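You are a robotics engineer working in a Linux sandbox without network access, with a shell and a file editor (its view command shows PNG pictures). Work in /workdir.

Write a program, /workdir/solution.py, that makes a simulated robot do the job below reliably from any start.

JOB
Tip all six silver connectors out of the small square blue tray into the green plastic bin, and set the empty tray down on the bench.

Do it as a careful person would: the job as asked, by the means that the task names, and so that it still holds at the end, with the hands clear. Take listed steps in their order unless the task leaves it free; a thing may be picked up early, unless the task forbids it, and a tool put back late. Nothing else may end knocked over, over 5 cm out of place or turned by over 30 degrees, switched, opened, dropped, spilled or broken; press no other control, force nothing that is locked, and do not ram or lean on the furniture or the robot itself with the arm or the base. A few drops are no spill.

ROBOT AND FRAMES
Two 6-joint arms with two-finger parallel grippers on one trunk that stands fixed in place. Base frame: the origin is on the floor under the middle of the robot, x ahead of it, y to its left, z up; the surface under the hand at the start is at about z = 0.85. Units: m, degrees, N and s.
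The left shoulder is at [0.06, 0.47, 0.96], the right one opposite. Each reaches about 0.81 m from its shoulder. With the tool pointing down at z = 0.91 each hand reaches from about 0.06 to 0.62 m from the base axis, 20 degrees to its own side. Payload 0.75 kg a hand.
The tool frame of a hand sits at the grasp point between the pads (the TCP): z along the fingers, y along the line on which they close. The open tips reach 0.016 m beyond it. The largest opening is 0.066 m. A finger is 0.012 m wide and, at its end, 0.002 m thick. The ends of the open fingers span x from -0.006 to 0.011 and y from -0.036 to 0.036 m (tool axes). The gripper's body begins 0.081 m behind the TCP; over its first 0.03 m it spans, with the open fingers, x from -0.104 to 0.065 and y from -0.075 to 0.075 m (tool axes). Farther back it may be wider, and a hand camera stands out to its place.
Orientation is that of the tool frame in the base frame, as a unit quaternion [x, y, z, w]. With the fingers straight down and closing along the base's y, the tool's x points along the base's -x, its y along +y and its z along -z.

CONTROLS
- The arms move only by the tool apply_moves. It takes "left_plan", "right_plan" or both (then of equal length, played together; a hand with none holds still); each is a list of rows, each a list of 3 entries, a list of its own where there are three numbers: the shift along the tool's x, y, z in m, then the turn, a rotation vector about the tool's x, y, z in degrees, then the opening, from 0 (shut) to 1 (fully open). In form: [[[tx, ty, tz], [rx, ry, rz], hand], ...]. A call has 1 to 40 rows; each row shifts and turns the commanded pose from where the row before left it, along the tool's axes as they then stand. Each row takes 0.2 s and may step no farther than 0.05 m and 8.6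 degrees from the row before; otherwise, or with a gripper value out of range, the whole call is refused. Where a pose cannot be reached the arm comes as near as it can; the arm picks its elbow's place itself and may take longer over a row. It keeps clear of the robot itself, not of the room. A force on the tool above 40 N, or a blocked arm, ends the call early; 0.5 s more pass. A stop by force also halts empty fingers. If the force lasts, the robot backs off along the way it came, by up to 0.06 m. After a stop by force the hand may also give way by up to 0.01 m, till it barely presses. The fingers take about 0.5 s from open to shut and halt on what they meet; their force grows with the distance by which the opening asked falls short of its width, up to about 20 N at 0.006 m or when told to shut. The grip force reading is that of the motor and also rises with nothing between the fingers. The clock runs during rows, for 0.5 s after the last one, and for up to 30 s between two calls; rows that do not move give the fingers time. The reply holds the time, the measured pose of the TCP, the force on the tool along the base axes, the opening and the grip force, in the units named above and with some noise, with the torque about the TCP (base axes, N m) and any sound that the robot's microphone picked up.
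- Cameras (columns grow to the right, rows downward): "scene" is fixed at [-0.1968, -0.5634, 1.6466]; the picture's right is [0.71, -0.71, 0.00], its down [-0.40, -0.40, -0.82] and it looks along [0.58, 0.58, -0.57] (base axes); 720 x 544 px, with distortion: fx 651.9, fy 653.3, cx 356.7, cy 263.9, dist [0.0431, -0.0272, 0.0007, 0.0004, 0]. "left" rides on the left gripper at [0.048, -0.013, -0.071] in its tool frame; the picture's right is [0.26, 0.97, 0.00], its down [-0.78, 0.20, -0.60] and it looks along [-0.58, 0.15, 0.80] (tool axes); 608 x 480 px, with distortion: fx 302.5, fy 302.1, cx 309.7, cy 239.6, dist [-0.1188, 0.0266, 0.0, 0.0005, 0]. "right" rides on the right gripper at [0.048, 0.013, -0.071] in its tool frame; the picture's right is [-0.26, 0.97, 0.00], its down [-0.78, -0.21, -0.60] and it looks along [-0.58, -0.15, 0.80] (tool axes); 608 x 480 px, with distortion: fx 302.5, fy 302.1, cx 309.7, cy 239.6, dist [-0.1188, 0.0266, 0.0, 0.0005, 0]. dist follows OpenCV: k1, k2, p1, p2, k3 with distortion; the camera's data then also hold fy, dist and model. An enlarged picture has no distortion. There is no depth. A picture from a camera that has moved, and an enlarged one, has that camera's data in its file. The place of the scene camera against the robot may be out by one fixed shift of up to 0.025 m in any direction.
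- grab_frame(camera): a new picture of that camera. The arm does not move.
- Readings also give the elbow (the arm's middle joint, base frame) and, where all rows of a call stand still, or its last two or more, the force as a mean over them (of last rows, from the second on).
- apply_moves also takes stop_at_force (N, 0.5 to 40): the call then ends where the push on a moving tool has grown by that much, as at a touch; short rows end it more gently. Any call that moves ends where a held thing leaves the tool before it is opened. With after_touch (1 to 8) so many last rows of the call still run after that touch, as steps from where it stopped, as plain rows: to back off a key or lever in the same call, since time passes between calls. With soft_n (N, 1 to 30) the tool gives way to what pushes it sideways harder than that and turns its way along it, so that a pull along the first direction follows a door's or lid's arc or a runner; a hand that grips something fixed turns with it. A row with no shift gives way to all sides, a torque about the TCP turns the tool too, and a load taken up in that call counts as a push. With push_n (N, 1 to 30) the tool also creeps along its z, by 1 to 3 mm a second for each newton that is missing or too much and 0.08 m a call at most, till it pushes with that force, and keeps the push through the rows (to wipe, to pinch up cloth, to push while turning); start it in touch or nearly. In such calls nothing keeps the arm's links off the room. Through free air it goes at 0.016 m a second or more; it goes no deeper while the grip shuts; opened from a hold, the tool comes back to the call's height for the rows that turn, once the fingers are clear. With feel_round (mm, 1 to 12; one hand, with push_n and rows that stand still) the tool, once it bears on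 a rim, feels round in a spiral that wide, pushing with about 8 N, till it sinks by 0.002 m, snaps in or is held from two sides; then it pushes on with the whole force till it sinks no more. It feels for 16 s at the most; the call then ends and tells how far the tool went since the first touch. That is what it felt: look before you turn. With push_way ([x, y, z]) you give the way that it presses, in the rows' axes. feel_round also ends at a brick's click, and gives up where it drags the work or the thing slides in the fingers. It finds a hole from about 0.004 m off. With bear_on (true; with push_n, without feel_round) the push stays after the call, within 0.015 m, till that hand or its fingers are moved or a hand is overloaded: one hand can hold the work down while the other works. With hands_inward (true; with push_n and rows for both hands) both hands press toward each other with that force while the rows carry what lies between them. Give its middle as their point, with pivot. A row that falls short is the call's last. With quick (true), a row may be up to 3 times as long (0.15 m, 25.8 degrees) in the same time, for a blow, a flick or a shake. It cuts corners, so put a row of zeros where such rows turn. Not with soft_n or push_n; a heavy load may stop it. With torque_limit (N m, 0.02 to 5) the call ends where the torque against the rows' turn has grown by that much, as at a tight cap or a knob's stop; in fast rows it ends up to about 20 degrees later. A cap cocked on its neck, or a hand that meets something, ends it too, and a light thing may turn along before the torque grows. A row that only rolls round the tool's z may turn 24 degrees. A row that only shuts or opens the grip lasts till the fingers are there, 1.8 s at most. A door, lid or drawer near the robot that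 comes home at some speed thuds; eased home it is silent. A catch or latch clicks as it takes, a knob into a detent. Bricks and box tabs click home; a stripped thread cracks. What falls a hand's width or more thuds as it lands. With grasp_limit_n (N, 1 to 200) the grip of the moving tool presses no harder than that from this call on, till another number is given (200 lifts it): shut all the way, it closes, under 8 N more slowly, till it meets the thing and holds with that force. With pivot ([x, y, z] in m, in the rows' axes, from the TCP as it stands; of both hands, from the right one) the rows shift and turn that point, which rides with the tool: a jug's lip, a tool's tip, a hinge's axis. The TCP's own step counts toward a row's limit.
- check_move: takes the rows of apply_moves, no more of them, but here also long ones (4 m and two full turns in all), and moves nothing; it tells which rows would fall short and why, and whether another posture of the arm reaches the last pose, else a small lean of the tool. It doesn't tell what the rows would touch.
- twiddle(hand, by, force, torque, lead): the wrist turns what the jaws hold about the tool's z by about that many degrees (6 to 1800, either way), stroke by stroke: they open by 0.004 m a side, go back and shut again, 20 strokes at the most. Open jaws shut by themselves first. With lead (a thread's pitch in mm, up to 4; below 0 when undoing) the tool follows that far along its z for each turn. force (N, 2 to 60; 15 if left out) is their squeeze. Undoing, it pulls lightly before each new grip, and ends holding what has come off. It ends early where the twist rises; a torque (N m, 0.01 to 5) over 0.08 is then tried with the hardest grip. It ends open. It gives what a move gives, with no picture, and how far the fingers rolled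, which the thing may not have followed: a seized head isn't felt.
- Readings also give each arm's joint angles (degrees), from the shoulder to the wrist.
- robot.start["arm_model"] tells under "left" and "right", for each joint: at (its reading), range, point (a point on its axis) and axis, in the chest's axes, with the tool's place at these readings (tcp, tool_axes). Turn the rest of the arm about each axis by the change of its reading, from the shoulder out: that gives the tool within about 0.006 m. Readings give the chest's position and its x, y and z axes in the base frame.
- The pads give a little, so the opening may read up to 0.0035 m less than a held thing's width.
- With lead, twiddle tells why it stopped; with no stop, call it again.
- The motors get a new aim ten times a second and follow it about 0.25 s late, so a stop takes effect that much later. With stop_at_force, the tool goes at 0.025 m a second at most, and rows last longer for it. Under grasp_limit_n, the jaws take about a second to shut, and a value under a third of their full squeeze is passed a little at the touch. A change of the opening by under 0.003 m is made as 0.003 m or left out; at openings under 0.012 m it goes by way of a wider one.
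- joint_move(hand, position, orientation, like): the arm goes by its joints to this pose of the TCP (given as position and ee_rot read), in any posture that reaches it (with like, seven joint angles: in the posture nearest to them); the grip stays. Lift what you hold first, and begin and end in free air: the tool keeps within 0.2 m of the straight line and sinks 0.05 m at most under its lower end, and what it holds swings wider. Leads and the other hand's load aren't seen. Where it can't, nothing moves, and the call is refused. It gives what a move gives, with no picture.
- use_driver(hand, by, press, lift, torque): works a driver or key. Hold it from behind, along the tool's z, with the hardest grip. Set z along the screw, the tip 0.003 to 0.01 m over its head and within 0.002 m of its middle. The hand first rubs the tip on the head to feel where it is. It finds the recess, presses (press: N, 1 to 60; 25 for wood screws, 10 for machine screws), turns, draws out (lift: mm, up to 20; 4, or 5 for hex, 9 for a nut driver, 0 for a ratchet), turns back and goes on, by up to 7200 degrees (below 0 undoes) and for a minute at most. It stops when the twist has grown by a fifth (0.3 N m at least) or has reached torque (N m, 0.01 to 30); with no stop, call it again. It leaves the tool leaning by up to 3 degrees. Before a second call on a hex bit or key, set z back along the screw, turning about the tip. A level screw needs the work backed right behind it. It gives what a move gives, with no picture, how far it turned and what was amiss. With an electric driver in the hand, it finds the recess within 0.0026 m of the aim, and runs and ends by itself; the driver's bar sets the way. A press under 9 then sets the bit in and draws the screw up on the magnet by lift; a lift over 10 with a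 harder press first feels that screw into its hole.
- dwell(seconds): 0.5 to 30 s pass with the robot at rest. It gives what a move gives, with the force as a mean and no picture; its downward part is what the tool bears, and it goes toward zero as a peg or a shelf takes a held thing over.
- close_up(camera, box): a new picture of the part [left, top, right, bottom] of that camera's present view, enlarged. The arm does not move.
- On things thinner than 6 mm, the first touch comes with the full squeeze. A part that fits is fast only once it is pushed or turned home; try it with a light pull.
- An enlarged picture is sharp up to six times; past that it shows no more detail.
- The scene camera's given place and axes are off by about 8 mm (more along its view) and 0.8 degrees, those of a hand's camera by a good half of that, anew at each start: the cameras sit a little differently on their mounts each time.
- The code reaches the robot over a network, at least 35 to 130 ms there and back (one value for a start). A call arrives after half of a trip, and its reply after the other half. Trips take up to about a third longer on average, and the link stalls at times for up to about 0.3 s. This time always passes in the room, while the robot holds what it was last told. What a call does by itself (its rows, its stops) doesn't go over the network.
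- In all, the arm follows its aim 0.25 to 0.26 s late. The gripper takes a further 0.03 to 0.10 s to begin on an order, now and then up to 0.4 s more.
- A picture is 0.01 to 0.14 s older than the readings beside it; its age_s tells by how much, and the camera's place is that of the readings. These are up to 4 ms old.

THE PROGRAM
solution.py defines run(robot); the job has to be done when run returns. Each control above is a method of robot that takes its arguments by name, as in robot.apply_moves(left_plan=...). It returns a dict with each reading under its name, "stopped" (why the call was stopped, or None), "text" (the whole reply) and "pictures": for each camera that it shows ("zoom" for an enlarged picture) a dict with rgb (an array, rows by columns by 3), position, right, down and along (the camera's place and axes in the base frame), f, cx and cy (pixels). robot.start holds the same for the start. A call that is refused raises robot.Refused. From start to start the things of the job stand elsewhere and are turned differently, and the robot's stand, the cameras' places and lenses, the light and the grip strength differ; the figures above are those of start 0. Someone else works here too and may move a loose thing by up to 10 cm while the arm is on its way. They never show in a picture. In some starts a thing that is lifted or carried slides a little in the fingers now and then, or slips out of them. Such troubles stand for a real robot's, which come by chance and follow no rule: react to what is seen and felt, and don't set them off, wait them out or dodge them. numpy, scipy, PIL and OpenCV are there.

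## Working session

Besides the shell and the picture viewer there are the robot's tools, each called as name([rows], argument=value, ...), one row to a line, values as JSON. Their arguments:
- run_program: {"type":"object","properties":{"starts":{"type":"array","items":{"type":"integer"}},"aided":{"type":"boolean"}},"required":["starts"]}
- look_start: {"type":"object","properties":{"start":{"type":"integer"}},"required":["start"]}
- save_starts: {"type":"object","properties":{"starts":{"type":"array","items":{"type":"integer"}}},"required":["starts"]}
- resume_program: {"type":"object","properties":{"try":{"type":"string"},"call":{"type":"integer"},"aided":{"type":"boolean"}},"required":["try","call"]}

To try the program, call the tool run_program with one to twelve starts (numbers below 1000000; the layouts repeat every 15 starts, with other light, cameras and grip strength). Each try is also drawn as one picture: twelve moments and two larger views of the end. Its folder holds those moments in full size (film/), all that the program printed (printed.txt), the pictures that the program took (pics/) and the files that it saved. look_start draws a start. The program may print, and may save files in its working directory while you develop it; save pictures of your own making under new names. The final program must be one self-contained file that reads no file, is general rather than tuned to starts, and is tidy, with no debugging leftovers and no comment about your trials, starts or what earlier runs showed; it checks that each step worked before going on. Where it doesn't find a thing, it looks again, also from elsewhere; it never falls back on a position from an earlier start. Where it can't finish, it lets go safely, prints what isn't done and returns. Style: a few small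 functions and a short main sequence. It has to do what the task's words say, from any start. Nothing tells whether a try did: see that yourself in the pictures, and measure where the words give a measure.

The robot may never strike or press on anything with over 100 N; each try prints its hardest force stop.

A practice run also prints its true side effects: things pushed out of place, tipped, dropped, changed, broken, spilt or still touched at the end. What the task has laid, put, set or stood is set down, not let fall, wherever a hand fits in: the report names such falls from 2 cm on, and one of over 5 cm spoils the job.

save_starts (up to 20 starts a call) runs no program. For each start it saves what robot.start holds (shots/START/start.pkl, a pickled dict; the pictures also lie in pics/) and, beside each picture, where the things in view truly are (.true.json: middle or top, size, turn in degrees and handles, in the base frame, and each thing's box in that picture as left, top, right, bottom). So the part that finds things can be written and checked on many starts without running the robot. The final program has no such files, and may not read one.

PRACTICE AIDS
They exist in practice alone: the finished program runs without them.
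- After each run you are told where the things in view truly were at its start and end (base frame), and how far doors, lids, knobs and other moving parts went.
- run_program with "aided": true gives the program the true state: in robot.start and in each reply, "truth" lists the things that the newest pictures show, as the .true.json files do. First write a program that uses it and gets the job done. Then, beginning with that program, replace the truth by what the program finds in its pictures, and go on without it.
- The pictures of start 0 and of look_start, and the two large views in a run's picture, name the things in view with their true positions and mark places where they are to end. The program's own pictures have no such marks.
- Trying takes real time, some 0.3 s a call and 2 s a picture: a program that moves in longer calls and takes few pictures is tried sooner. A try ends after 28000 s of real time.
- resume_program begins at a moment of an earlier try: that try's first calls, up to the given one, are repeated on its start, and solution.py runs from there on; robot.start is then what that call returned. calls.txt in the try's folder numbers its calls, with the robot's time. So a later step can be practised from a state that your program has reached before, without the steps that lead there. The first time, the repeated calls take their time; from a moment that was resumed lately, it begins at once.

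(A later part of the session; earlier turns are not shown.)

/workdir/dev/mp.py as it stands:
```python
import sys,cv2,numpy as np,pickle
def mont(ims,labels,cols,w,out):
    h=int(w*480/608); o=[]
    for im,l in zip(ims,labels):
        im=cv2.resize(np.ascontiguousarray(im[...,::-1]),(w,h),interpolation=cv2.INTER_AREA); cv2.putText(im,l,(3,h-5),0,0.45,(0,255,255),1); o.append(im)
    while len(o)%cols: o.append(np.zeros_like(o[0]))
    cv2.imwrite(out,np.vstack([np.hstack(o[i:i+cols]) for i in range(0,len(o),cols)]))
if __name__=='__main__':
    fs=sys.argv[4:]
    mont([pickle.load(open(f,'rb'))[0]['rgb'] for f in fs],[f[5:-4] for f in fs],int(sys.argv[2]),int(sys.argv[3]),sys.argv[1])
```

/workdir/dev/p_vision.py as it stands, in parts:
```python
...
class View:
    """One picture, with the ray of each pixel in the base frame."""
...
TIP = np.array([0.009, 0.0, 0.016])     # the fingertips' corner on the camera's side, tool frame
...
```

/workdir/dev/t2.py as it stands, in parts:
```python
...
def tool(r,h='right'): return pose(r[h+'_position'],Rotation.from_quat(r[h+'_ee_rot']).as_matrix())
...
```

View /workdir/dev/a.png

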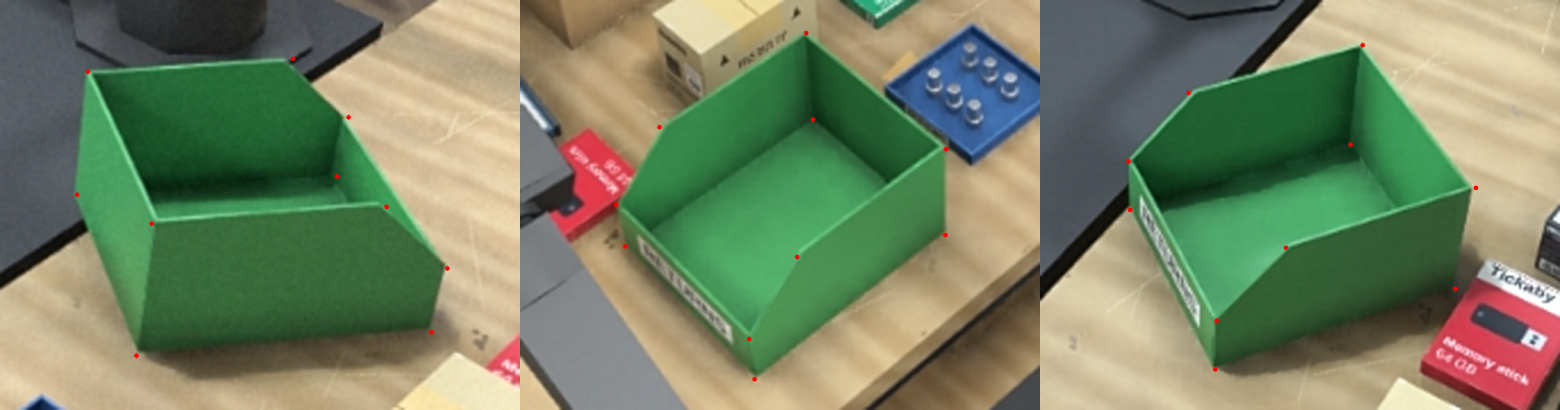

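```bash
cd /workdir; ls; ls dev; cat dev/p_vision.py
```

```text
dev
pics
runs
shots
solution.py
start0
a.png
b.png
cams.py
col.py
fing.py
kin.py
lib0.py
m0.png
m1.png
m2.png
m3.png
mont.py
mp.py
p_vision.py
plan.py
prof.py
t1.py
t2.py
from collections import namedtuple
from itertools import combinations, product

import cv2
import numpy as np
from scipy.optimize import least_squares
from scipy.spatial.transform import Rotation

BENCH = 0.85
HALF, WALL, FLOOR, RIM = 0.055, 0.0035, 0.003, 0.016   # tray: half side, wall, floor, height
BIN_HALF, BIN_RIM = np.array([0.085, 0.10]), 0.11      # the bin's low front faces its -y

# A thing has its origin in the middle of its underside. hues: OpenCV hue; yaws: first guesses.
Thing = namedtuple("Thing", "name corners hues yaws")
TRAY = Thing("tray", np.array(list(product((-HALF, HALF), (-HALF, HALF), (0, RIM)))),
             (98, 120), range(0, 90, 30))
BIN = Thing("bin", np.array([(x, y, z) for x in (-0.085, 0.085) for y, z in
                             ((-0.1, 0), (0.1, 0), (0.1, BIN_RIM), (-0.05, BIN_RIM), (-0.1, 0.055))]),
            (42, 80), range(0, 360, 45))


# ---------------------------------------------------------------- poses (4 x 4 matrices)

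def pose(place=(0, 0, 0), rotation=np.eye(3)):
    T = np.eye(4)
    T[:3, :3], T[:3, 3] = rotation, place
    return T


def turn(axes, *degrees):
    return Rotation.from_euler(axes, np.squeeze(degrees), degrees=True).as_matrix()


def apply(T, points):
    return np.asarray(points, float) @ T[:3, :3].T + T[:3, 3]


def shifted(T, by):
    return pose(by) @ T


def yaw_of(T):
    return np.degrees(np.arctan2(T[1, 0], T[0, 0]))


def gap(A, B):
    """Distance (m) and angle (degrees) between two poses."""
    angle = Rotation.from_matrix(A[:3, :3].T @ B[:3, :3]).magnitude()
    return np.linalg.norm(A[:3, 3] - B[:3, 3]), np.degrees(angle)


# ---------------------------------------------------------------- seeing

class View:
    """One picture, with the ray of each pixel in the base frame."""

    def __init__(self, picture, shift=(0, 0, 0)):
        self.rgb, self.f = picture["rgb"], picture["f"]
        self.eye = np.asarray(picture["position"]) + shift
        self.hsv = cv2.cvtColor(cv2.GaussianBlur(self.rgb, (0, 0), 0.7), cv2.COLOR_RGB2HSV).astype(int)
        lens = np.array([[self.f, 0, picture["cx"]], [0, picture.get("fy", self.f), picture["cy"]], [0, 0, 1]])
        pixels = np.indices(self.rgb.shape[:2], float)[::-1].reshape(2, -1).T.copy()
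        flat = cv2.undistortPoints(pixels[:, None], lens, np.array(picture.get("dist", [0] * 5), float))
        rays = flat[:, 0] @ np.array([picture["right"], picture["down"]]) + picture["along"]
        self.rays = (rays / np.linalg.norm(rays, axis=1, keepdims=True)).reshape(self.rgb.shape)

    def coloured(self, thing):
        hue, saturation, value = np.moveaxis(self.hsv, 2, 0)
        return ((hue >= thing.hues[0]) & (hue <= thing.hues[1])
                & (saturation >= 65) & (saturation * value >= 20 * 255))

    def on_level(self, rays, z):
        """Where rays meet the level plane at height z."""
        return self.eye + rays * (z - self.eye[2]) / np.minimum(rays[..., 2:], -1e-6)

    def outside(self, corners, rays):
        """How many pixels each ray passes outside the outline of a convex body (below 0: inside)."""
        sight = corners - self.eye
        first, second = np.triu_indices(len(sight), 1)
        planes = np.cross(sight[first], sight[second])
        planes = np.vstack([planes, -planes]) / np.linalg.norm(np.vstack([planes, planes]), axis=1, keepdims=True)
        planes = planes[(planes @ sight.T).max(axis=1) < 1e-9]
        return self.f * (rays @ planes.T).max(axis=-1, initial=-1)


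def edge_rays(view, mask):
    """Up to 300 rays along the outer edge of a mask, without the picture's border."""
    grown = cv2.dilate(mask.astype(np.uint8), cv2.getStructuringElement(cv2.MORPH_CROSS, (3, 3)))
    contours = cv2.findContours(grown, cv2.RETR_EXTERNAL, cv2.CHAIN_APPROX_NONE)[0]
    x, y = np.vstack([np.zeros((0, 1, 2), int), *contours])[:, 0].T
    keep = (x > 1) & (y > 1) & (x < mask.shape[1] - 2) & (y < mask.shape[0] - 2)
    return view.rays[y[keep], x[keep]][::1 + keep.sum() // 300]


def fit(view, thing, rays, guess, spread, scales):
    """The pose near guess whose outline follows the edge rays. spread: doubt in x, y, z, tilt, yaw."""
    sigma = np.array([*spread[:3], *np.radians([spread[3], spread[3], spread[4]])])

    def moved(x):
        return pose(guess[:3, 3] + x[:3] * sigma[:3],
                    Rotation.from_rotvec(x[3:] * sigma[3:]).as_matrix() @ guess[:3, :3])

    def misfit(x, scale):
        miss = view.outside(apply(moved(x), thing.corners), rays) / scale
        return np.concatenate([0.5 * np.sign(miss) * np.sqrt(np.log1p(miss ** 2)), x])

    x = np.zeros(6)
    for scale in scales:
        x = least_squares(misfit, x, args=(scale,), method="lm", max_nfev=120, xtol=1e-3, ftol=1e-4).x
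    return moved(x)


def agreement(view, thing, T, mask):
    """Share of the mask's edge that lies on the posed outline, and of the outline filled with colour."""
    corners = apply(T, thing.corners)
    rays = edge_rays(view, mask)
    inside = view.outside(corners, view.rays[::2, ::2]) < 0
    if len(rays) < 20 or not inside.any():
        return 0.0, 0.0
    return np.mean(abs(view.outside(corners, rays)) < 2), mask[::2, ::2][inside].mean()


def patches(view, thing):
    """Each patch of the thing's colour that is within the arms' reach and about its size."""
    count, labels, stats, _ = cv2.connectedComponentsWithStats(view.coloured(thing).astype(np.uint8))
    size = np.ptp(thing.corners, axis=0)
    for label in np.flatnonzero(stats[1:, cv2.CC_STAT_AREA] > 150) + 1:
        mask = labels == label
        ray = view.rays[mask].mean(axis=0)
        middle = view.on_level(ray, BENCH + size[2] / 2)
        area = mask.sum() * (np.linalg.norm(middle - view.eye) / view.f) ** 2
        if 0.1 < middle[0] < 0.8 and abs(middle[1]) < 0.8 and 0.15 < area / (size[0] * size[1]) < 3:
            yield mask, np.array([*middle[:2], BENCH])


def candidates(view, thing, tilt):
    out = []
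    for mask, place in patches(view, thing):
        rays = edge_rays(view, mask)
        px = view.f / np.linalg.norm(place - view.eye)
        rough = [fit(view, thing, rays[::4], pose(place, turn("z", yaw)), (0.1, 0.1, 0.002, 0.2, 90), (0.01 * px,))
                 for yaw in thing.yaws]
        rough.sort(key=lambda T: np.minimum(abs(view.outside(apply(T, thing.corners), rays)), 0.006 * px).sum())
        fine = [fit(view, thing, rays, T, (0.05, 0.05, 0.02, tilt, 30), (3, 1)) for T in rough[:2]]
        T = max(fine, key=lambda T: agreement(view, thing, T, mask)[0])
        out.append((T, mask))
    return out


TIP = np.array([0.009, 0.0, 0.016])     # the fingertips' corner on the camera's side, tool frame


def camera_shift(views, tool):
    """How far a hand camera truly sits from its given place (tool axes), from the open fingertips.

    views: pictures from different poses, the last one taken at the tool pose given."""
    view = views[-1]
    dark = np.max([v.hsv[..., 2] for v in views], axis=0) < 80
    dark = cv2.morphologyEx(dark.astype(np.uint8), cv2.MORPH_OPEN, np.ones((3, 3), np.uint8))
    labels = cv2.connectedComponents(dark)[1]
    rays, eye = view.rays @ tool[:3, :3], (view.eye - tool[:3, 3]) @ tool[:3, :3]
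    across, wanted = [], []
    for side in (-1, 1):
        tip = TIP + [0, side * 0.0335, 0]
        sight = (tip - eye) / np.linalg.norm(tip - eye)
        near = (rays @ sight > np.cos(0.25)) & (dark > 0)
        if not near.any():
            return None
        finger = rays[near & (labels == np.bincount(labels[near]).argmax())]
        outward = np.cross(sight, [0, -1, 0]) * 1.0 + [0, -side * 0.45, 0]
        ray = finger[np.argmax(finger @ outward)]
        across.append(np.eye(3) - np.outer(ray, ray))
        wanted.append(across[-1] @ (tip - eye))
    shift, miss = np.linalg.lstsq(np.vstack(across), np.concatenate(wanted), rcond=None)[:2]
    return shift if miss[0] < 0.0015 ** 2 and np.linalg.norm(shift) < 0.02 else None


def near_outline(view, thing, T, pixels):
    return view.coloured(thing) & (view.outside(apply(T, thing.corners), view.rays) < pixels)
```

```bash
cd /workdir; cat solution.py; echo ------; cat dev/t2.py; echo ------; cat dev/fing.py
```

```text
import numpy as np, time, pickle
from scipy.spatial.transform import Rotation as Rot
from PIL import Image
np.set_printoptions(precision=4, suppress=True, linewidth=160)
def pose(r,h):
    return np.array(r[h+'_position']), Rot.from_quat(r[h+'_ee_rot']).as_matrix()
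def rows_between(p0,R0,p1,R1,g,step=0.03,turn=6):
    rv=Rot.from_matrix(R0.T@R1).as_rotvec()
    n=int(max(1,np.ceil(np.linalg.norm(p1-p0)/step),np.ceil(np.degrees(np.linalg.norm(rv))/turn)))
    rows=[];R=R0
    for i in range(n):
        rows.append([(R.T@(p1-p0)/n).tolist(),np.degrees(rv/n).tolist(),g])
        R=R@Rot.from_rotvec(rv/n).as_matrix()
    return rows
DOWN=np.diag([-1.,1,-1])
def Rz(a): return Rot.from_euler('z',a,degrees=True).as_matrix()
def Ry(a): return Rot.from_euler('y',a,degrees=True).as_matrix()
def Rx(a): return Rot.from_euler('x',a,degrees=True).as_matrix()
def aim(head,alpha): return Rz(head)@Ry(-alpha)@DOWN
def save(pic,name):
    pickle.dump(dict(pic),open(name+'.pkl','wb')); Image.fromarray(pic['rgb']).save(name+'.png')
AL=50
def run(robot):
    st={'r':robot.start}; log=open('log.txt','w')
    def truth(n): return [t for t in st['r']['truth'] if t['name']==n]
    def rows(poses,g,h='right'):
        p,R=pose(st['r'],h); out=[]
        for (p1,R1,step,turn) in poses:
            out+=rows_between(p,R,np.array(p1),R1,g,step,turn); p,R=np.array(p1),R1
        return out
    def play(poses,g,tag,h='right',still=0,**k):
        rs=rows(poses,g,h)+[[[0,0,0],[0,0,0],g]]*still
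        for i in range(0,len(rs),40):
            r=st['r']=robot.apply_moves(**{h+'_plan':rs[i:i+40]},**k)
        pm,Rm=pose(r,h); p,R=poses[-1][:2]
        t=truth('screws tray'); pr,Rr=pose(r,'right')
        print(tag,r['time'],'err',((pm-p)*1000).round(0),r['stopped'],r['right_opening'],[(x['centre'],x['yaw'],x['tilt'],((x['centre']-pr)@Rr@G.T*1000).round(0).tolist()) for x in t],[(x['centre'][:2],x['yaw']) for x in truth('returns bin')],[(k,r[k]) for k in r if 'sound' in k or 'hear' in k],file=log,flush=True)
    def go(p,R,g,tag,h='right',step=0.03,turn=6,**k): play([(p,R,step,turn)],g,tag,h,**k)
    def shot(c,name):
        z=robot.grab_frame(camera=c); p=z['pictures'][c]
        pickle.dump((dict(p),{k:v for k,v in z.items() if k!='pictures'},{k:v for k,v in st['r'].items() if k!='pictures'}),open(name+'.pkl','wb'))
        st['r']=dict(st['r'],truth=z['truth'])
    G=aim(0,AL); TIP=np.array([0.008,0,0.016])
    grip=np.array([0.004,-0.0533,0.0075])
    T=lambda P:(np.asarray(P,float)-grip)@G+TIP
    def tray():
        t=truth('screws tray')[0]; c=np.array(t['centre']); c[2]=0.85; y=(t['yaw']+45)%90-45
        R=Rz(y)@G
        return c,c+Rz(y)@grip-R@TIP,R
    def binp(): return np.array(truth('returns bin')[0]['centre'])
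    c,p,R=tray()
    go(c+[-0.06,-0.05,0.22],aim(0,5),1,'look'); shot('right','a0'); c,p,R=tray()
    go(p+[-0.09,0,0.09],R,0.3,'pre'); shot('right','a1'); c,p,R=tray()
    go(p+[-0.03,0,0.035],R,0.3,'pre2'); shot('right','a2'); c,p,R=tray()
    go(p+[0,0,0.02],R,0.3,'pre3'); shot('right','a3'); c,p,R=tray()
    go(p+[0,0,-0.009],R,0.3,'down',step=0.008); shot('right','a4')
    p0,R0=pose(st['r'],'right')
    go(p0,R0,0,'shut',still=3)
    go(p0+[0,0,0.04],R,0,'lift',step=0.01); shot('right','a5')
    b=binp()
    go([b[0],b[1]+0.2,1.2],aim(-90,15),1,'left',h='left',step=0.04,turn=8); shot('left','l0')
    go(p0+[0,0,0.15],R,0,'lift2',step=0.02)
    b=binp()
    rad=np.degrees(np.arctan2(b[1]+0.47,b[0]-0.06))
    g=np.linspace(-.055,.055,3)
    HAND=np.array([[0.065,0.013,-0.084]]+[[x,y,z] for x in(-0.025,0.025) for y in(-.075,.075) for z in(-.073,-.105)]+[[x,y,z] for x,z in((-0.09,-.09),(-.108,-.118),(-.07,-.137)) for y in(-.024,.024)]+[[x,y,z] for x in(-.035,.035) for y in(-.035,.035) for z in(-.15,-.22)])
    pts=np.vstack([T([[u,v,n] for u in g for v in g for n in(0,.016)]),HAND]); lip=T([0.02,0.05,0.016])
    def pp(rho,e):
        R=aim(rad-25,90-e)@Rz(-rho)
        z=0.985-((pts-lip)@R.T)[:,2].min()
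        return np.array([b[0],b[1],z])-R@lip,R
    go(*pp(0,40),0,'over'); shot('left','l1'); b=binp()
    seq=[(30,38),(60,33),(90,22),(110,10),(116,5),(122,0),(128,-5),(140,-10)]
    last=(0,40)
    for i,s in enumerate(seq):
        play([pp(*(np.array(last)*(1-f)+np.array(s)*f))+(0.02,4) for f in (1/3,2/3,1)],0,f'pour{s}'); last=s
        print('   ',sorted([x['centre'][2] for x in truth('camera connector')]),file=log)
    play([pp(*s)+(0.03,7) for s in seq[::-1]+[(0,40)]],0,'back'); shot('left','l2')
    go(p0+[0,0,0.15],R,0,'return')
    go(p0+[0,0,0.03],R,0,'lower'); shot('right','c0')
    go(p0+[0,0,-0.008],R,0,'set',step=0.008)
    p1,R1=pose(st['r'],'right')
    go(p1,R1,0.25,'open',still=2)
    go(p1+[0,0,0.06],R1,0.25,'up',step=0.01)
    go(c+[-0.06,-0.05,0.22],aim(0,5),1,'away'); shot('right','c1')
    go([b[0],b[1]+0.03,1.15],aim(-90,-10),1,'left',h='left',step=0.04,turn=8); shot('left','l3')
    print('   ',[(Rz(-truth('returns bin')[0]['yaw'])@(x['centre']-binp())).round(3).tolist() for x in truth('camera connector')],file=log,flush=True)
------
from p_vision import *
from mp import mont
import pickle,json,time,sys
np.set_printoptions(precision=3,suppress=True,linewidth=170)
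def hole(view,thing,T,mask):
    top=thing.corners[thing.corners[:,2]>0]
    ins=view.outside(apply(T,top),view.rays)<0
    d=cv2.distanceTransform((ins&~mask).astype('u1'),cv2.DIST_L2,3)
    return d.max()*np.linalg.norm(T[:3,3]-view.eye)/view.f
def tool(r,h='right'): return pose(r[h+'_position'],Rotation.from_quat(r[h+'_ee_rot']).as_matrix())
def draw(v,th,T):
    o=v.outside(apply(T,th.corners),v.rays); im=v.rgb.copy(); im[abs(o)<0.8]=(255,0,0); return im
def eul(T): return Rotation.from_matrix(T[:3,:3]).as_euler('xyz',degrees=True).round(1)
if __name__=='__main__':
  ims=[];labs=[]
  for s in [0,1,2,3,4,6,7,8,9,10,11,12]:
    L=lambda n:pickle.load(open(f'../runs/006_start{s}/{n}.pkl','rb'))
    d=pickle.load(open(f'../shots/{s}/start.pkl','rb')); c,z,r=L('a0')
    sh=camera_shift([View(d['pictures']['right']),View(c)],tool(r))
    tr=[x for x in r['truth'] if x['name']=='screws tray'][0]; c0=np.array([*tr['centre'][:2],.85])
    print(s,'shift',(sh*1000).round(1),'left',(camera_shift([View(d['pictures']['left']),View(L('l0')[0])],tool(L('l0')[2],'left'))*1000).round(1))
    line=''
    for n in ('a0','a1'):
        c,z,r=L(n); v=View(c,tool(r)[:3,:3]@sh)
        for T1,m in candidates(v,TRAY,4):
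            e=T1[:3,3]-c0; ok=np.linalg.norm(e)<.08
            if ok: T=pose(T1[:3,3],T1[:3,:3]@turn('z',-90*round(yaw_of(T1)/90)))
            line+=(f' |{n} {(e*1000).round().astype(int)} {eul(T)}' if ok else ' (x')+' %.2f %.2f h%.0f'%(*agreement(v,TRAY,T1,m),1000*hole(v,TRAY,T1,m))
    print('  ',line); line=''
    for n in ('a2','a3','a4','a5'):
        c,z,r=L(n); v=View(c,tool(r)[:3,:3]@sh)
        if n=='a5': T=tool(r)@hold
        m=near_outline(v,TRAY,T,40)
        T=fit(v,TRAY,edge_rays(v,m),T,(.01,.01,.01,2,2),(15,5,1.5)); hold=np.linalg.inv(tool(r))@T
        m=near_outline(v,TRAY,T,10)
        tip=apply(np.linalg.inv(hold),TIP)
        line+=f' |{n} '+(f'{((T[:3,3]-c0)*1000).round().astype(int)}' if n<'a4' else f'tip{(tip*1000).round(1)}')+f' {eul(T)} %.2f %.2f'%agreement(v,TRAY,T,m)
        if s in(0,4,6,9): ims.append(draw(v,TRAY,T));labs.append(f'{s} {n}')
    print('  ',line)
  mont(ims,labs,4,400,'a.png')
------
from lib0 import *
from mp import mont
import cv2,glob
def rays(c,px):
    K=np.array([[c['f'],0,c['cx']],[0,c.get('fy',c['f']),c['cy']],[0,0,1]])
    n=cv2.undistortPoints(np.asarray(px,float).reshape(-1,1,2),K,np.array(c.get('dist',np.zeros(5)),float)).reshape(-1,2)
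    d=n[:,:1]*c['right']+n[:,1:]*c['down']+c['along']
    return d/np.linalg.norm(d,axis=1,keepdims=True)
ims=[];labs=[];A=[]
for s in [0,1,2,3,4,6,7,8,9,10,11,12]:
    d=pickle.load(open(f'../shots/{s}/start.pkl','rb'))
    c,z,r=pickle.load(open(f'../runs/006_start{s}/a0.pkl','rb'))
    c1=pickle.load(open(f'../runs/006_start{s}/c1.pkl','rb'))[0]
    p,R=pose(r,'right')
    v=np.maximum.reduce([x['rgb'].max(2) for x in (c,c1,d['pictures']['right'])])
    v=cv2.GaussianBlur(v,(0,0),1)
    m=(v<85).astype('u1'); m=cv2.morphologyEx(m,cv2.MORPH_OPEN,np.ones((3,3)))
    n,lab=cv2.connectedComponents(m)
    out=[];N=[]
    im=np.dstack([v]*3).copy()
    for side,seed in((-1,(300,120)),(1,(260,500))):
        ids=lab[200:330,60:200] if side<0 else lab[180:300,420:560]
        k=np.bincount(ids[ids>0]).argmax(); ys,xs=np.nonzero(lab==k)
        keep=ys<260; ys,xs=ys[keep],xs[keep]
        i=np.argmax(-ys-side*xs*(0.3 if side<0 else 1.0)); out.append((xs[i],ys[i])); cv2.circle(im,out[-1],3,(255,0,0),1)
        e=[]
        for y in range(ys[i]+35,ys[i]+130,2):
            row=np.nonzero(lab[y]==k)[0]; row=row[(row<300) if side<0 else (row>300)]
            e.append((row.max() if side<0 else row.min(),y))
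        for q in e: cv2.circle(im,q,1,(0,255,0),1)
        D=rays(c,e)@R; N.append(np.linalg.svd(D)[2][-1])
    vp=np.cross(*N); vp/=np.linalg.norm(vp)*np.sign(vp[2])
    D=rays(c,out)@R; tips=np.array([[0.011,-0.0335,0.016],[0.011,0.0335,0.016]])
    M=[np.eye(3)-np.outer(x,x) for x in D]; cam=np.linalg.solve(M[0]+M[1],M[0]@tips[0]+M[1]@tips[1])
    A.append(cam-(c['position']-p)@R)
    print(s,out,'vp',vp.round(3),'shift',(A[-1]*1000).round(1),'miss',np.linalg.norm(M[0]@(cam-tips[0])).round(4))
    ims.append(im);labs.append(str(s))
print(np.mean(A,0),np.std(A,0))
mont(ims,labs,4,400,'a.png')
```

```bash
cd /workdir; cat dev/kin.py; echo ------; cat dev/plan.py; echo ------; cat dev/lib0.py; echo -----; cat dev/mp.py; echo ----; cat dev/t1.py
```

```text
import json,sys
sys.path.insert(0,'/workdir/dev')
from lib0 import *
S=np.array([0.06,-0.47,0.96]);L1,L2,L3=0.3059,0.3,0.2
R0=np.array([[0,0,1.],[0,1,0],[-1,0,0]])
def ik(p,R,prev=None,S=S):
    W=p-L3*R[:,2]-S; r=np.hypot(*W[:2]); d=np.linalg.norm(W)
    if d>L1+L2-0.001: return None,d
    q1=np.degrees(np.arctan2(W[1],W[0])); el=np.arctan2(W[2],r)
    up=np.degrees(el+np.arccos((L1**2+d*d-L2**2)/(2*L1*d))); fo=np.degrees(el-np.arccos((L2**2+d*d-L1**2)/(2*L2*d)))
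    q2=90-up-11.3;q4=90-fo-q2
    a,b,c=Rot.from_matrix((Rz(q1)@Ry(-fo)).T@R@R0.T).as_euler('XYX',degrees=True)
    q=np.array([q1,q2,q4,a,b,c])
    if prev is not None:
        best=None
        for cand in (q,q*[1,1,1,1,-1,1]+[0,0,0,180,0,180]):
            cand=prev+(cand-prev+180)%360-180
            if best is None or abs(cand-prev).sum()<abs(best-prev).sum(): best=cand
        q=best
    return q,d
LAY=[]
for s in range(15):
    t={x['name']:x for x in json.load(open(f'/workdir/shots/{s}/pics/000_scene.true.json'))['things']}
    LAY.append((np.array(t['screws tray']['centre']),np.array(t['returns bin']['centre']),t['returns bin']['yaw']))
HAND=np.array([[0.011,0,0.016],[0.03,0.025,-0.052],[0.03,-0.025,-0.052],[0.065,0.013,-0.084],[0.057,0.013,-0.073]]+[[x,y,z] for x in(-0.025,0.025) for y in(-.075,0,.075) for z in(-.073,-.105)]+[[x,y,z] for x,z in((-0.09,-.09),(-.108,-.118),(-.07,-.137)) for y in(-.024,.024)]+[[x,y,z] for x in(-.035,.035) for y in(-.035,.035) for z in(-.15,-.22)])
------
from kin import *
al=50
G=aim(0,al)  # tool in tray frame
def tray_in_tool(s,u0=0.0):
    tip=np.array([u0,s*0.053,0.008])
    return lambda P:(np.asarray(P,float)-tip)@G+[0.007,0,0.016]
def path(b,byaw,s,off,e1=0,rho1=150,N=15,off1=None,m=0.02):
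    T=tray_in_tool(s)
    g=np.linspace(-.055,.055,7)
    tr=T([[u,v,n] for u in g for v in g for n in(0,.016)])
    pts=np.vstack([tr,HAND])
    rad=np.degrees(np.arctan2(b[1]-S[1],b[0]-S[0]))
    out=[];prev=None
    for k in range(N+1):
        f=k/N; rho=rho1*f; e=40+(e1-40)*f**2
        o=off if off1 is None else off+(off1-off)*f
        R=aim(rad+o,90-e)@Rz(s*rho)
        gt=G@(R.T@[0,0,-1]); th=np.degrees(np.arccos(np.clip(-gt[2],-1,1))); ph=np.degrees(np.arctan2(-s*gt[1],gt[0]))
        lip=T([0.04,-s*0.04,0.016])
        rel=(pts-lip)@R.T
        loc=rel@Rz(byaw)
        inside=(abs(loc[:,0])<0.085-0.025)&(abs(loc[:,1])<0.1-0.025)
        z=np.max(np.where(inside,0.89,0.96+m)-rel[:,2])
        p=np.array([b[0],b[1],z])-R@lip
        q,d=ik(p,R,prev); prev=q if q is not None else prev
        out.append((rho,e,th,ph,z-0.85,d,q,p))
    return out
if __name__=='__main__':
  for s in(-1,1):
    for off in(-25,25):
        print('s',s,'off',off)
        for o in path(LAY[0][1],LAY[0][2],s,off,N=10): print('rho %3d e %3d th %3d ph %3d z %.3f d %.3f'%o[:6],None if o[6] is None else o[6].round(0),o[7].round(3))
------
import numpy as np, time, pickle
from scipy.spatial.transform import Rotation as Rot
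from PIL import Image
np.set_printoptions(precision=4, suppress=True, linewidth=160)
def pose(r,h):
    return np.array(r[h+'_position']), Rot.from_quat(r[h+'_ee_rot']).as_matrix()
def rows_between(p0,R0,p1,R1,g,step=0.03,turn=6):
    rv=Rot.from_matrix(R0.T@R1).as_rotvec()
    n=int(max(1,np.ceil(np.linalg.norm(p1-p0)/step),np.ceil(np.degrees(np.linalg.norm(rv))/turn)))
    rows=[];R=R0
    for i in range(n):
        rows.append([(R.T@(p1-p0)/n).tolist(),np.degrees(rv/n).tolist(),g])
        R=R@Rot.from_rotvec(rv/n).as_matrix()
    return rows
DOWN=np.diag([-1.,1,-1])
def Rz(a): return Rot.from_euler('z',a,degrees=True).as_matrix()
def Ry(a): return Rot.from_euler('y',a,degrees=True).as_matrix()
def Rx(a): return Rot.from_euler('x',a,degrees=True).as_matrix()
def aim(head,alpha): return Rz(head)@Ry(-alpha)@DOWN
def save(pic,name):
    pickle.dump(dict(pic),open(name+'.pkl','wb')); Image.fromarray(pic['rgb']).save(name+'.png')
-----
import sys,cv2,numpy as np,pickle
def mont(ims,labels,cols,w,out):
    h=int(w*480/608); o=[]
    for im,l in zip(ims,labels):
        im=cv2.resize(np.ascontiguousarray(im[...,::-1]),(w,h),interpolation=cv2.INTER_AREA); cv2.putText(im,l,(3,h-5),0,0.45,(0,255,255),1); o.append(im)
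    while len(o)%cols: o.append(np.zeros_like(o[0]))
    cv2.imwrite(out,np.vstack([np.hstack(o[i:i+cols]) for i in range(0,len(o),cols)]))
if __name__=='__main__':
    fs=sys.argv[4:]
    mont([pickle.load(open(f,'rb'))[0]['rgb'] for f in fs],[f[5:-4] for f in fs],int(sys.argv[2]),int(sys.argv[3]),sys.argv[1])
----
from p_vision import *
import pickle,json,time,sys
np.set_printoptions(precision=3,suppress=True,linewidth=170)
def hole(view,thing,T,mask):
    top=thing.corners[thing.corners[:,2]>0]
    ins=view.outside(apply(T,top),view.rays)<0
    d=cv2.distanceTransform((ins&~mask).astype('u1'),cv2.DIST_L2,3)
    return d.max()*np.linalg.norm(T[:3,3]-view.eye)/view.f
for s in range(20):
    d=pickle.load(open(f'../shots/{s}/start.pkl','rb')); t0=time.time(); v=View(d['pictures']['scene'])
    Tr={x['name']:x for x in json.load(open(f'../shots/{s}/pics/000_scene.true.json'))['things']}
    line=f'{s:2d}'
    for th,n,per in((TRAY,'screws tray',90),(BIN,'returns bin',360)):
        for T,m in candidates(v,th,1):
            e=T[:3,3]-[*Tr[n]['centre'][:2],.85]; ok=np.linalg.norm(e)<0.08
            a=agreement(v,th,T,m)
            line+=(f' |{th.name} {(e*1000).round().astype(int)} {(yaw_of(T)-Tr[n]["yaw"]+per/2)%per-per/2:.0f}' if ok else ' (x')+' %.2f %.2f'%a+(' h%.0f'%(1000*hole(v,th,T,m)) if th is TRAY else '')
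    print(line,' t%.1f'%(time.time()-t0))
```

```bash
cd /workdir/dev; python mp.py a.png 4 400 ../runs/006_start0/{a0,a1,a2,a3,a4,a5,l0,l1,l2,l3,c0,c1}.pkl
```

```text
(no output)
```

View /workdir/dev/a.png

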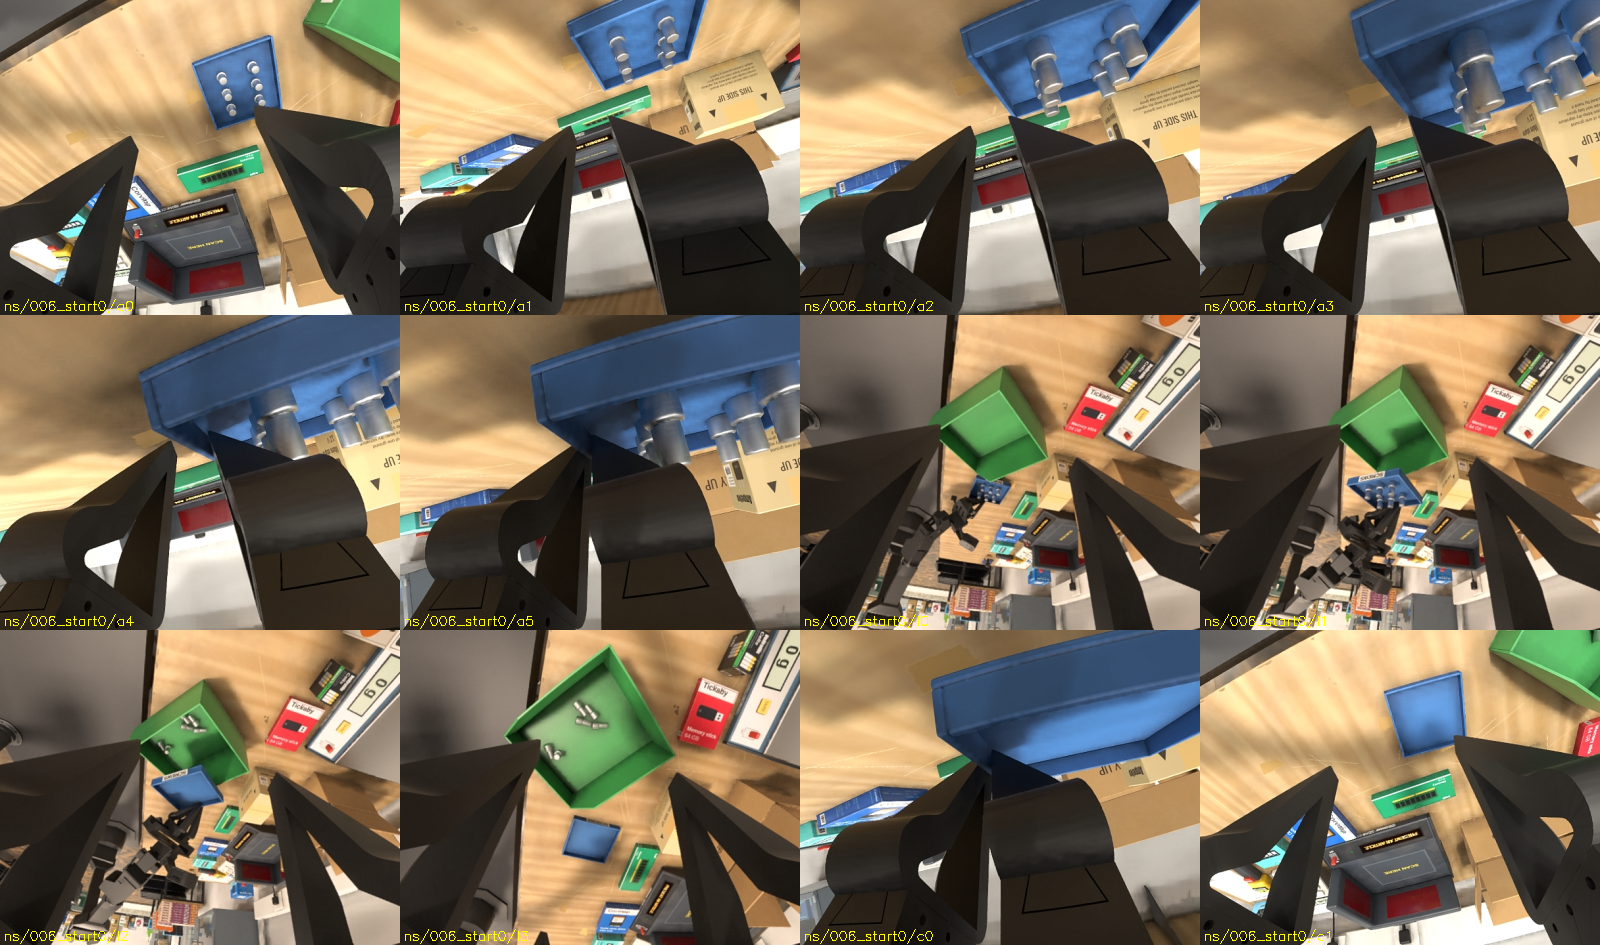

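```bash
cd /workdir/dev; cat > t3.py <<'EOF'
from p_vision import *
from t2 import tool
from mp import mont
import pickle
np.set_printoptions(precision=3,suppress=True,linewidth=170)
ims=[];labs=[]
for s in [0,1,2,3,4,6,7,8,9,10,11,12]:
  L=lambda n:pickle.load(open(f'../runs/006_start{s}/{n}.pkl','rb'))
  d=pickle.load(open(f'../shots/{s}/start.pkl','rb'))
  for h,n in(('right','a0'),('left','l0')):
    c,z,r=L(n); views=[View(d['pictures'][h]),View(c)]; T=tool(r,h)
    view = views[-1]
    dark = np.max([v.hsv[..., 2] for v in views], axis=0) < 80
    dark = cv2.morphologyEx(dark.astype(np.uint8), cv2.MORPH_OPEN, np.ones((3, 3), np.uint8))
    labels = cv2.connectedComponents(dark)[1]
    rays, eye = view.rays @ T[:3, :3], (view.eye - T[:3, 3]) @ T[:3, :3]
    across, wanted = [], []; im=view.rgb.copy(); im[dark>0]=(0,0,120)
    for side in (-1, 1):
        tip = TIP + [0, side * 0.0335, 0]
        sight = (tip - eye) / np.linalg.norm(tip - eye)
        near = (rays @ sight > np.cos(0.25)) & (dark > 0)
        m=near & (labels == np.bincount(labels[near]).argmax())
        finger = rays[m]; im[m]=(0,120,120)
        outward = np.cross(sight, [0, -1, 0]) * 1.0 + [0, -side * 0.45, 0]
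        i=np.argmax(finger @ outward); ray = finger[i]; y,x=np.argwhere(m)[i]; cv2.circle(im,(x,y),4,(255,0,0),2)
        across.append(np.eye(3) - np.outer(ray, ray))
        wanted.append(across[-1] @ (tip - eye))
    shift, miss = np.linalg.lstsq(np.vstack(across), np.concatenate(wanted), rcond=None)[:2]
    print(s,h,eye,(shift*1000).round(1),np.sqrt(miss)*1000)
    if s<7: ims.append(im);labs.append(f'{s}{h}')
mont(ims,labs,4,400,'a.png')
EOF
python t3.py
```

```text
0 right [ 0.047  0.014 -0.071] [ 2.9  2.9 -0.5] [2.08]
0 left [ 0.047 -0.012 -0.071] [ 3.1 -2.3  5.5] [0.438]
1 right [ 0.048  0.014 -0.071] [ 3.2 -4.3  3.3] [0.05]
1 left [ 0.049 -0.012 -0.072] [ 0.  -1.6 10.2] [0.701]
2 right [ 0.049  0.013 -0.071] [ 0.9  2.5 -2.3] [0.362]
2 left [ 0.048 -0.013 -0.071] [ 2.  -2.9 -0.7] [0.458]
3 right [ 0.048  0.014 -0.071] [6.1 0.9 0.1] [0.283]
3 left [ 0.048 -0.013 -0.071] [ 3.7 -1.3 -2.4] [0.573]
4 right [ 0.047  0.014 -0.071] [-3.5  2.5  2.2] [0.172]
4 left [ 0.048 -0.01  -0.069] [ 7.9 -2.9 -2.5] [0.148]
6 right [ 0.048  0.013 -0.07 ] [-1.2 -4.5 -5.4] [0.218]
6 left [ 0.047 -0.012 -0.071] [-2.   3.   7.1] [0.255]
7 right [ 0.048  0.012 -0.071] [-2.7 -1.1  3.6] [0.295]
7 left [ 0.047 -0.013 -0.071] [-0.8  1.   4.9] [0.063]
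8 right [ 0.048  0.012 -0.07 ] [ 6.2  6.5 -4.4] [0.57]
8 left [ 0.047 -0.013 -0.071] [-2.3 -5.1 -2.9] [0.5]
9 right [ 0.048  0.013 -0.071] [ 1.3 -6.   1.8] [0.183]
9 left [ 0.048 -0.013 -0.071] [-3.2  1.5  1.2] [0.575]
10 right [ 0.049  0.014 -0.071] [ 2.1  2.1 -2.2] [0.434]
10 left [ 0.048 -0.013 -0.071] [-9.7 -0.4  6.4] [0.146]
11 right [ 0.048  0.014 -0.071] [ 1.8 -1.7 -5.3] [0.222]
11 left [ 0.048 -0.012 -0.071] [ 4.3 -1.3 -8.1] [0.065]
12 right [ 0.048  0.014 -0.071] [-4.  -0.8  1.7] [0.323]
12 left [ 0.049 -0.012 -0.071] [ 2.   1.8 -7.7] [0.301]
```

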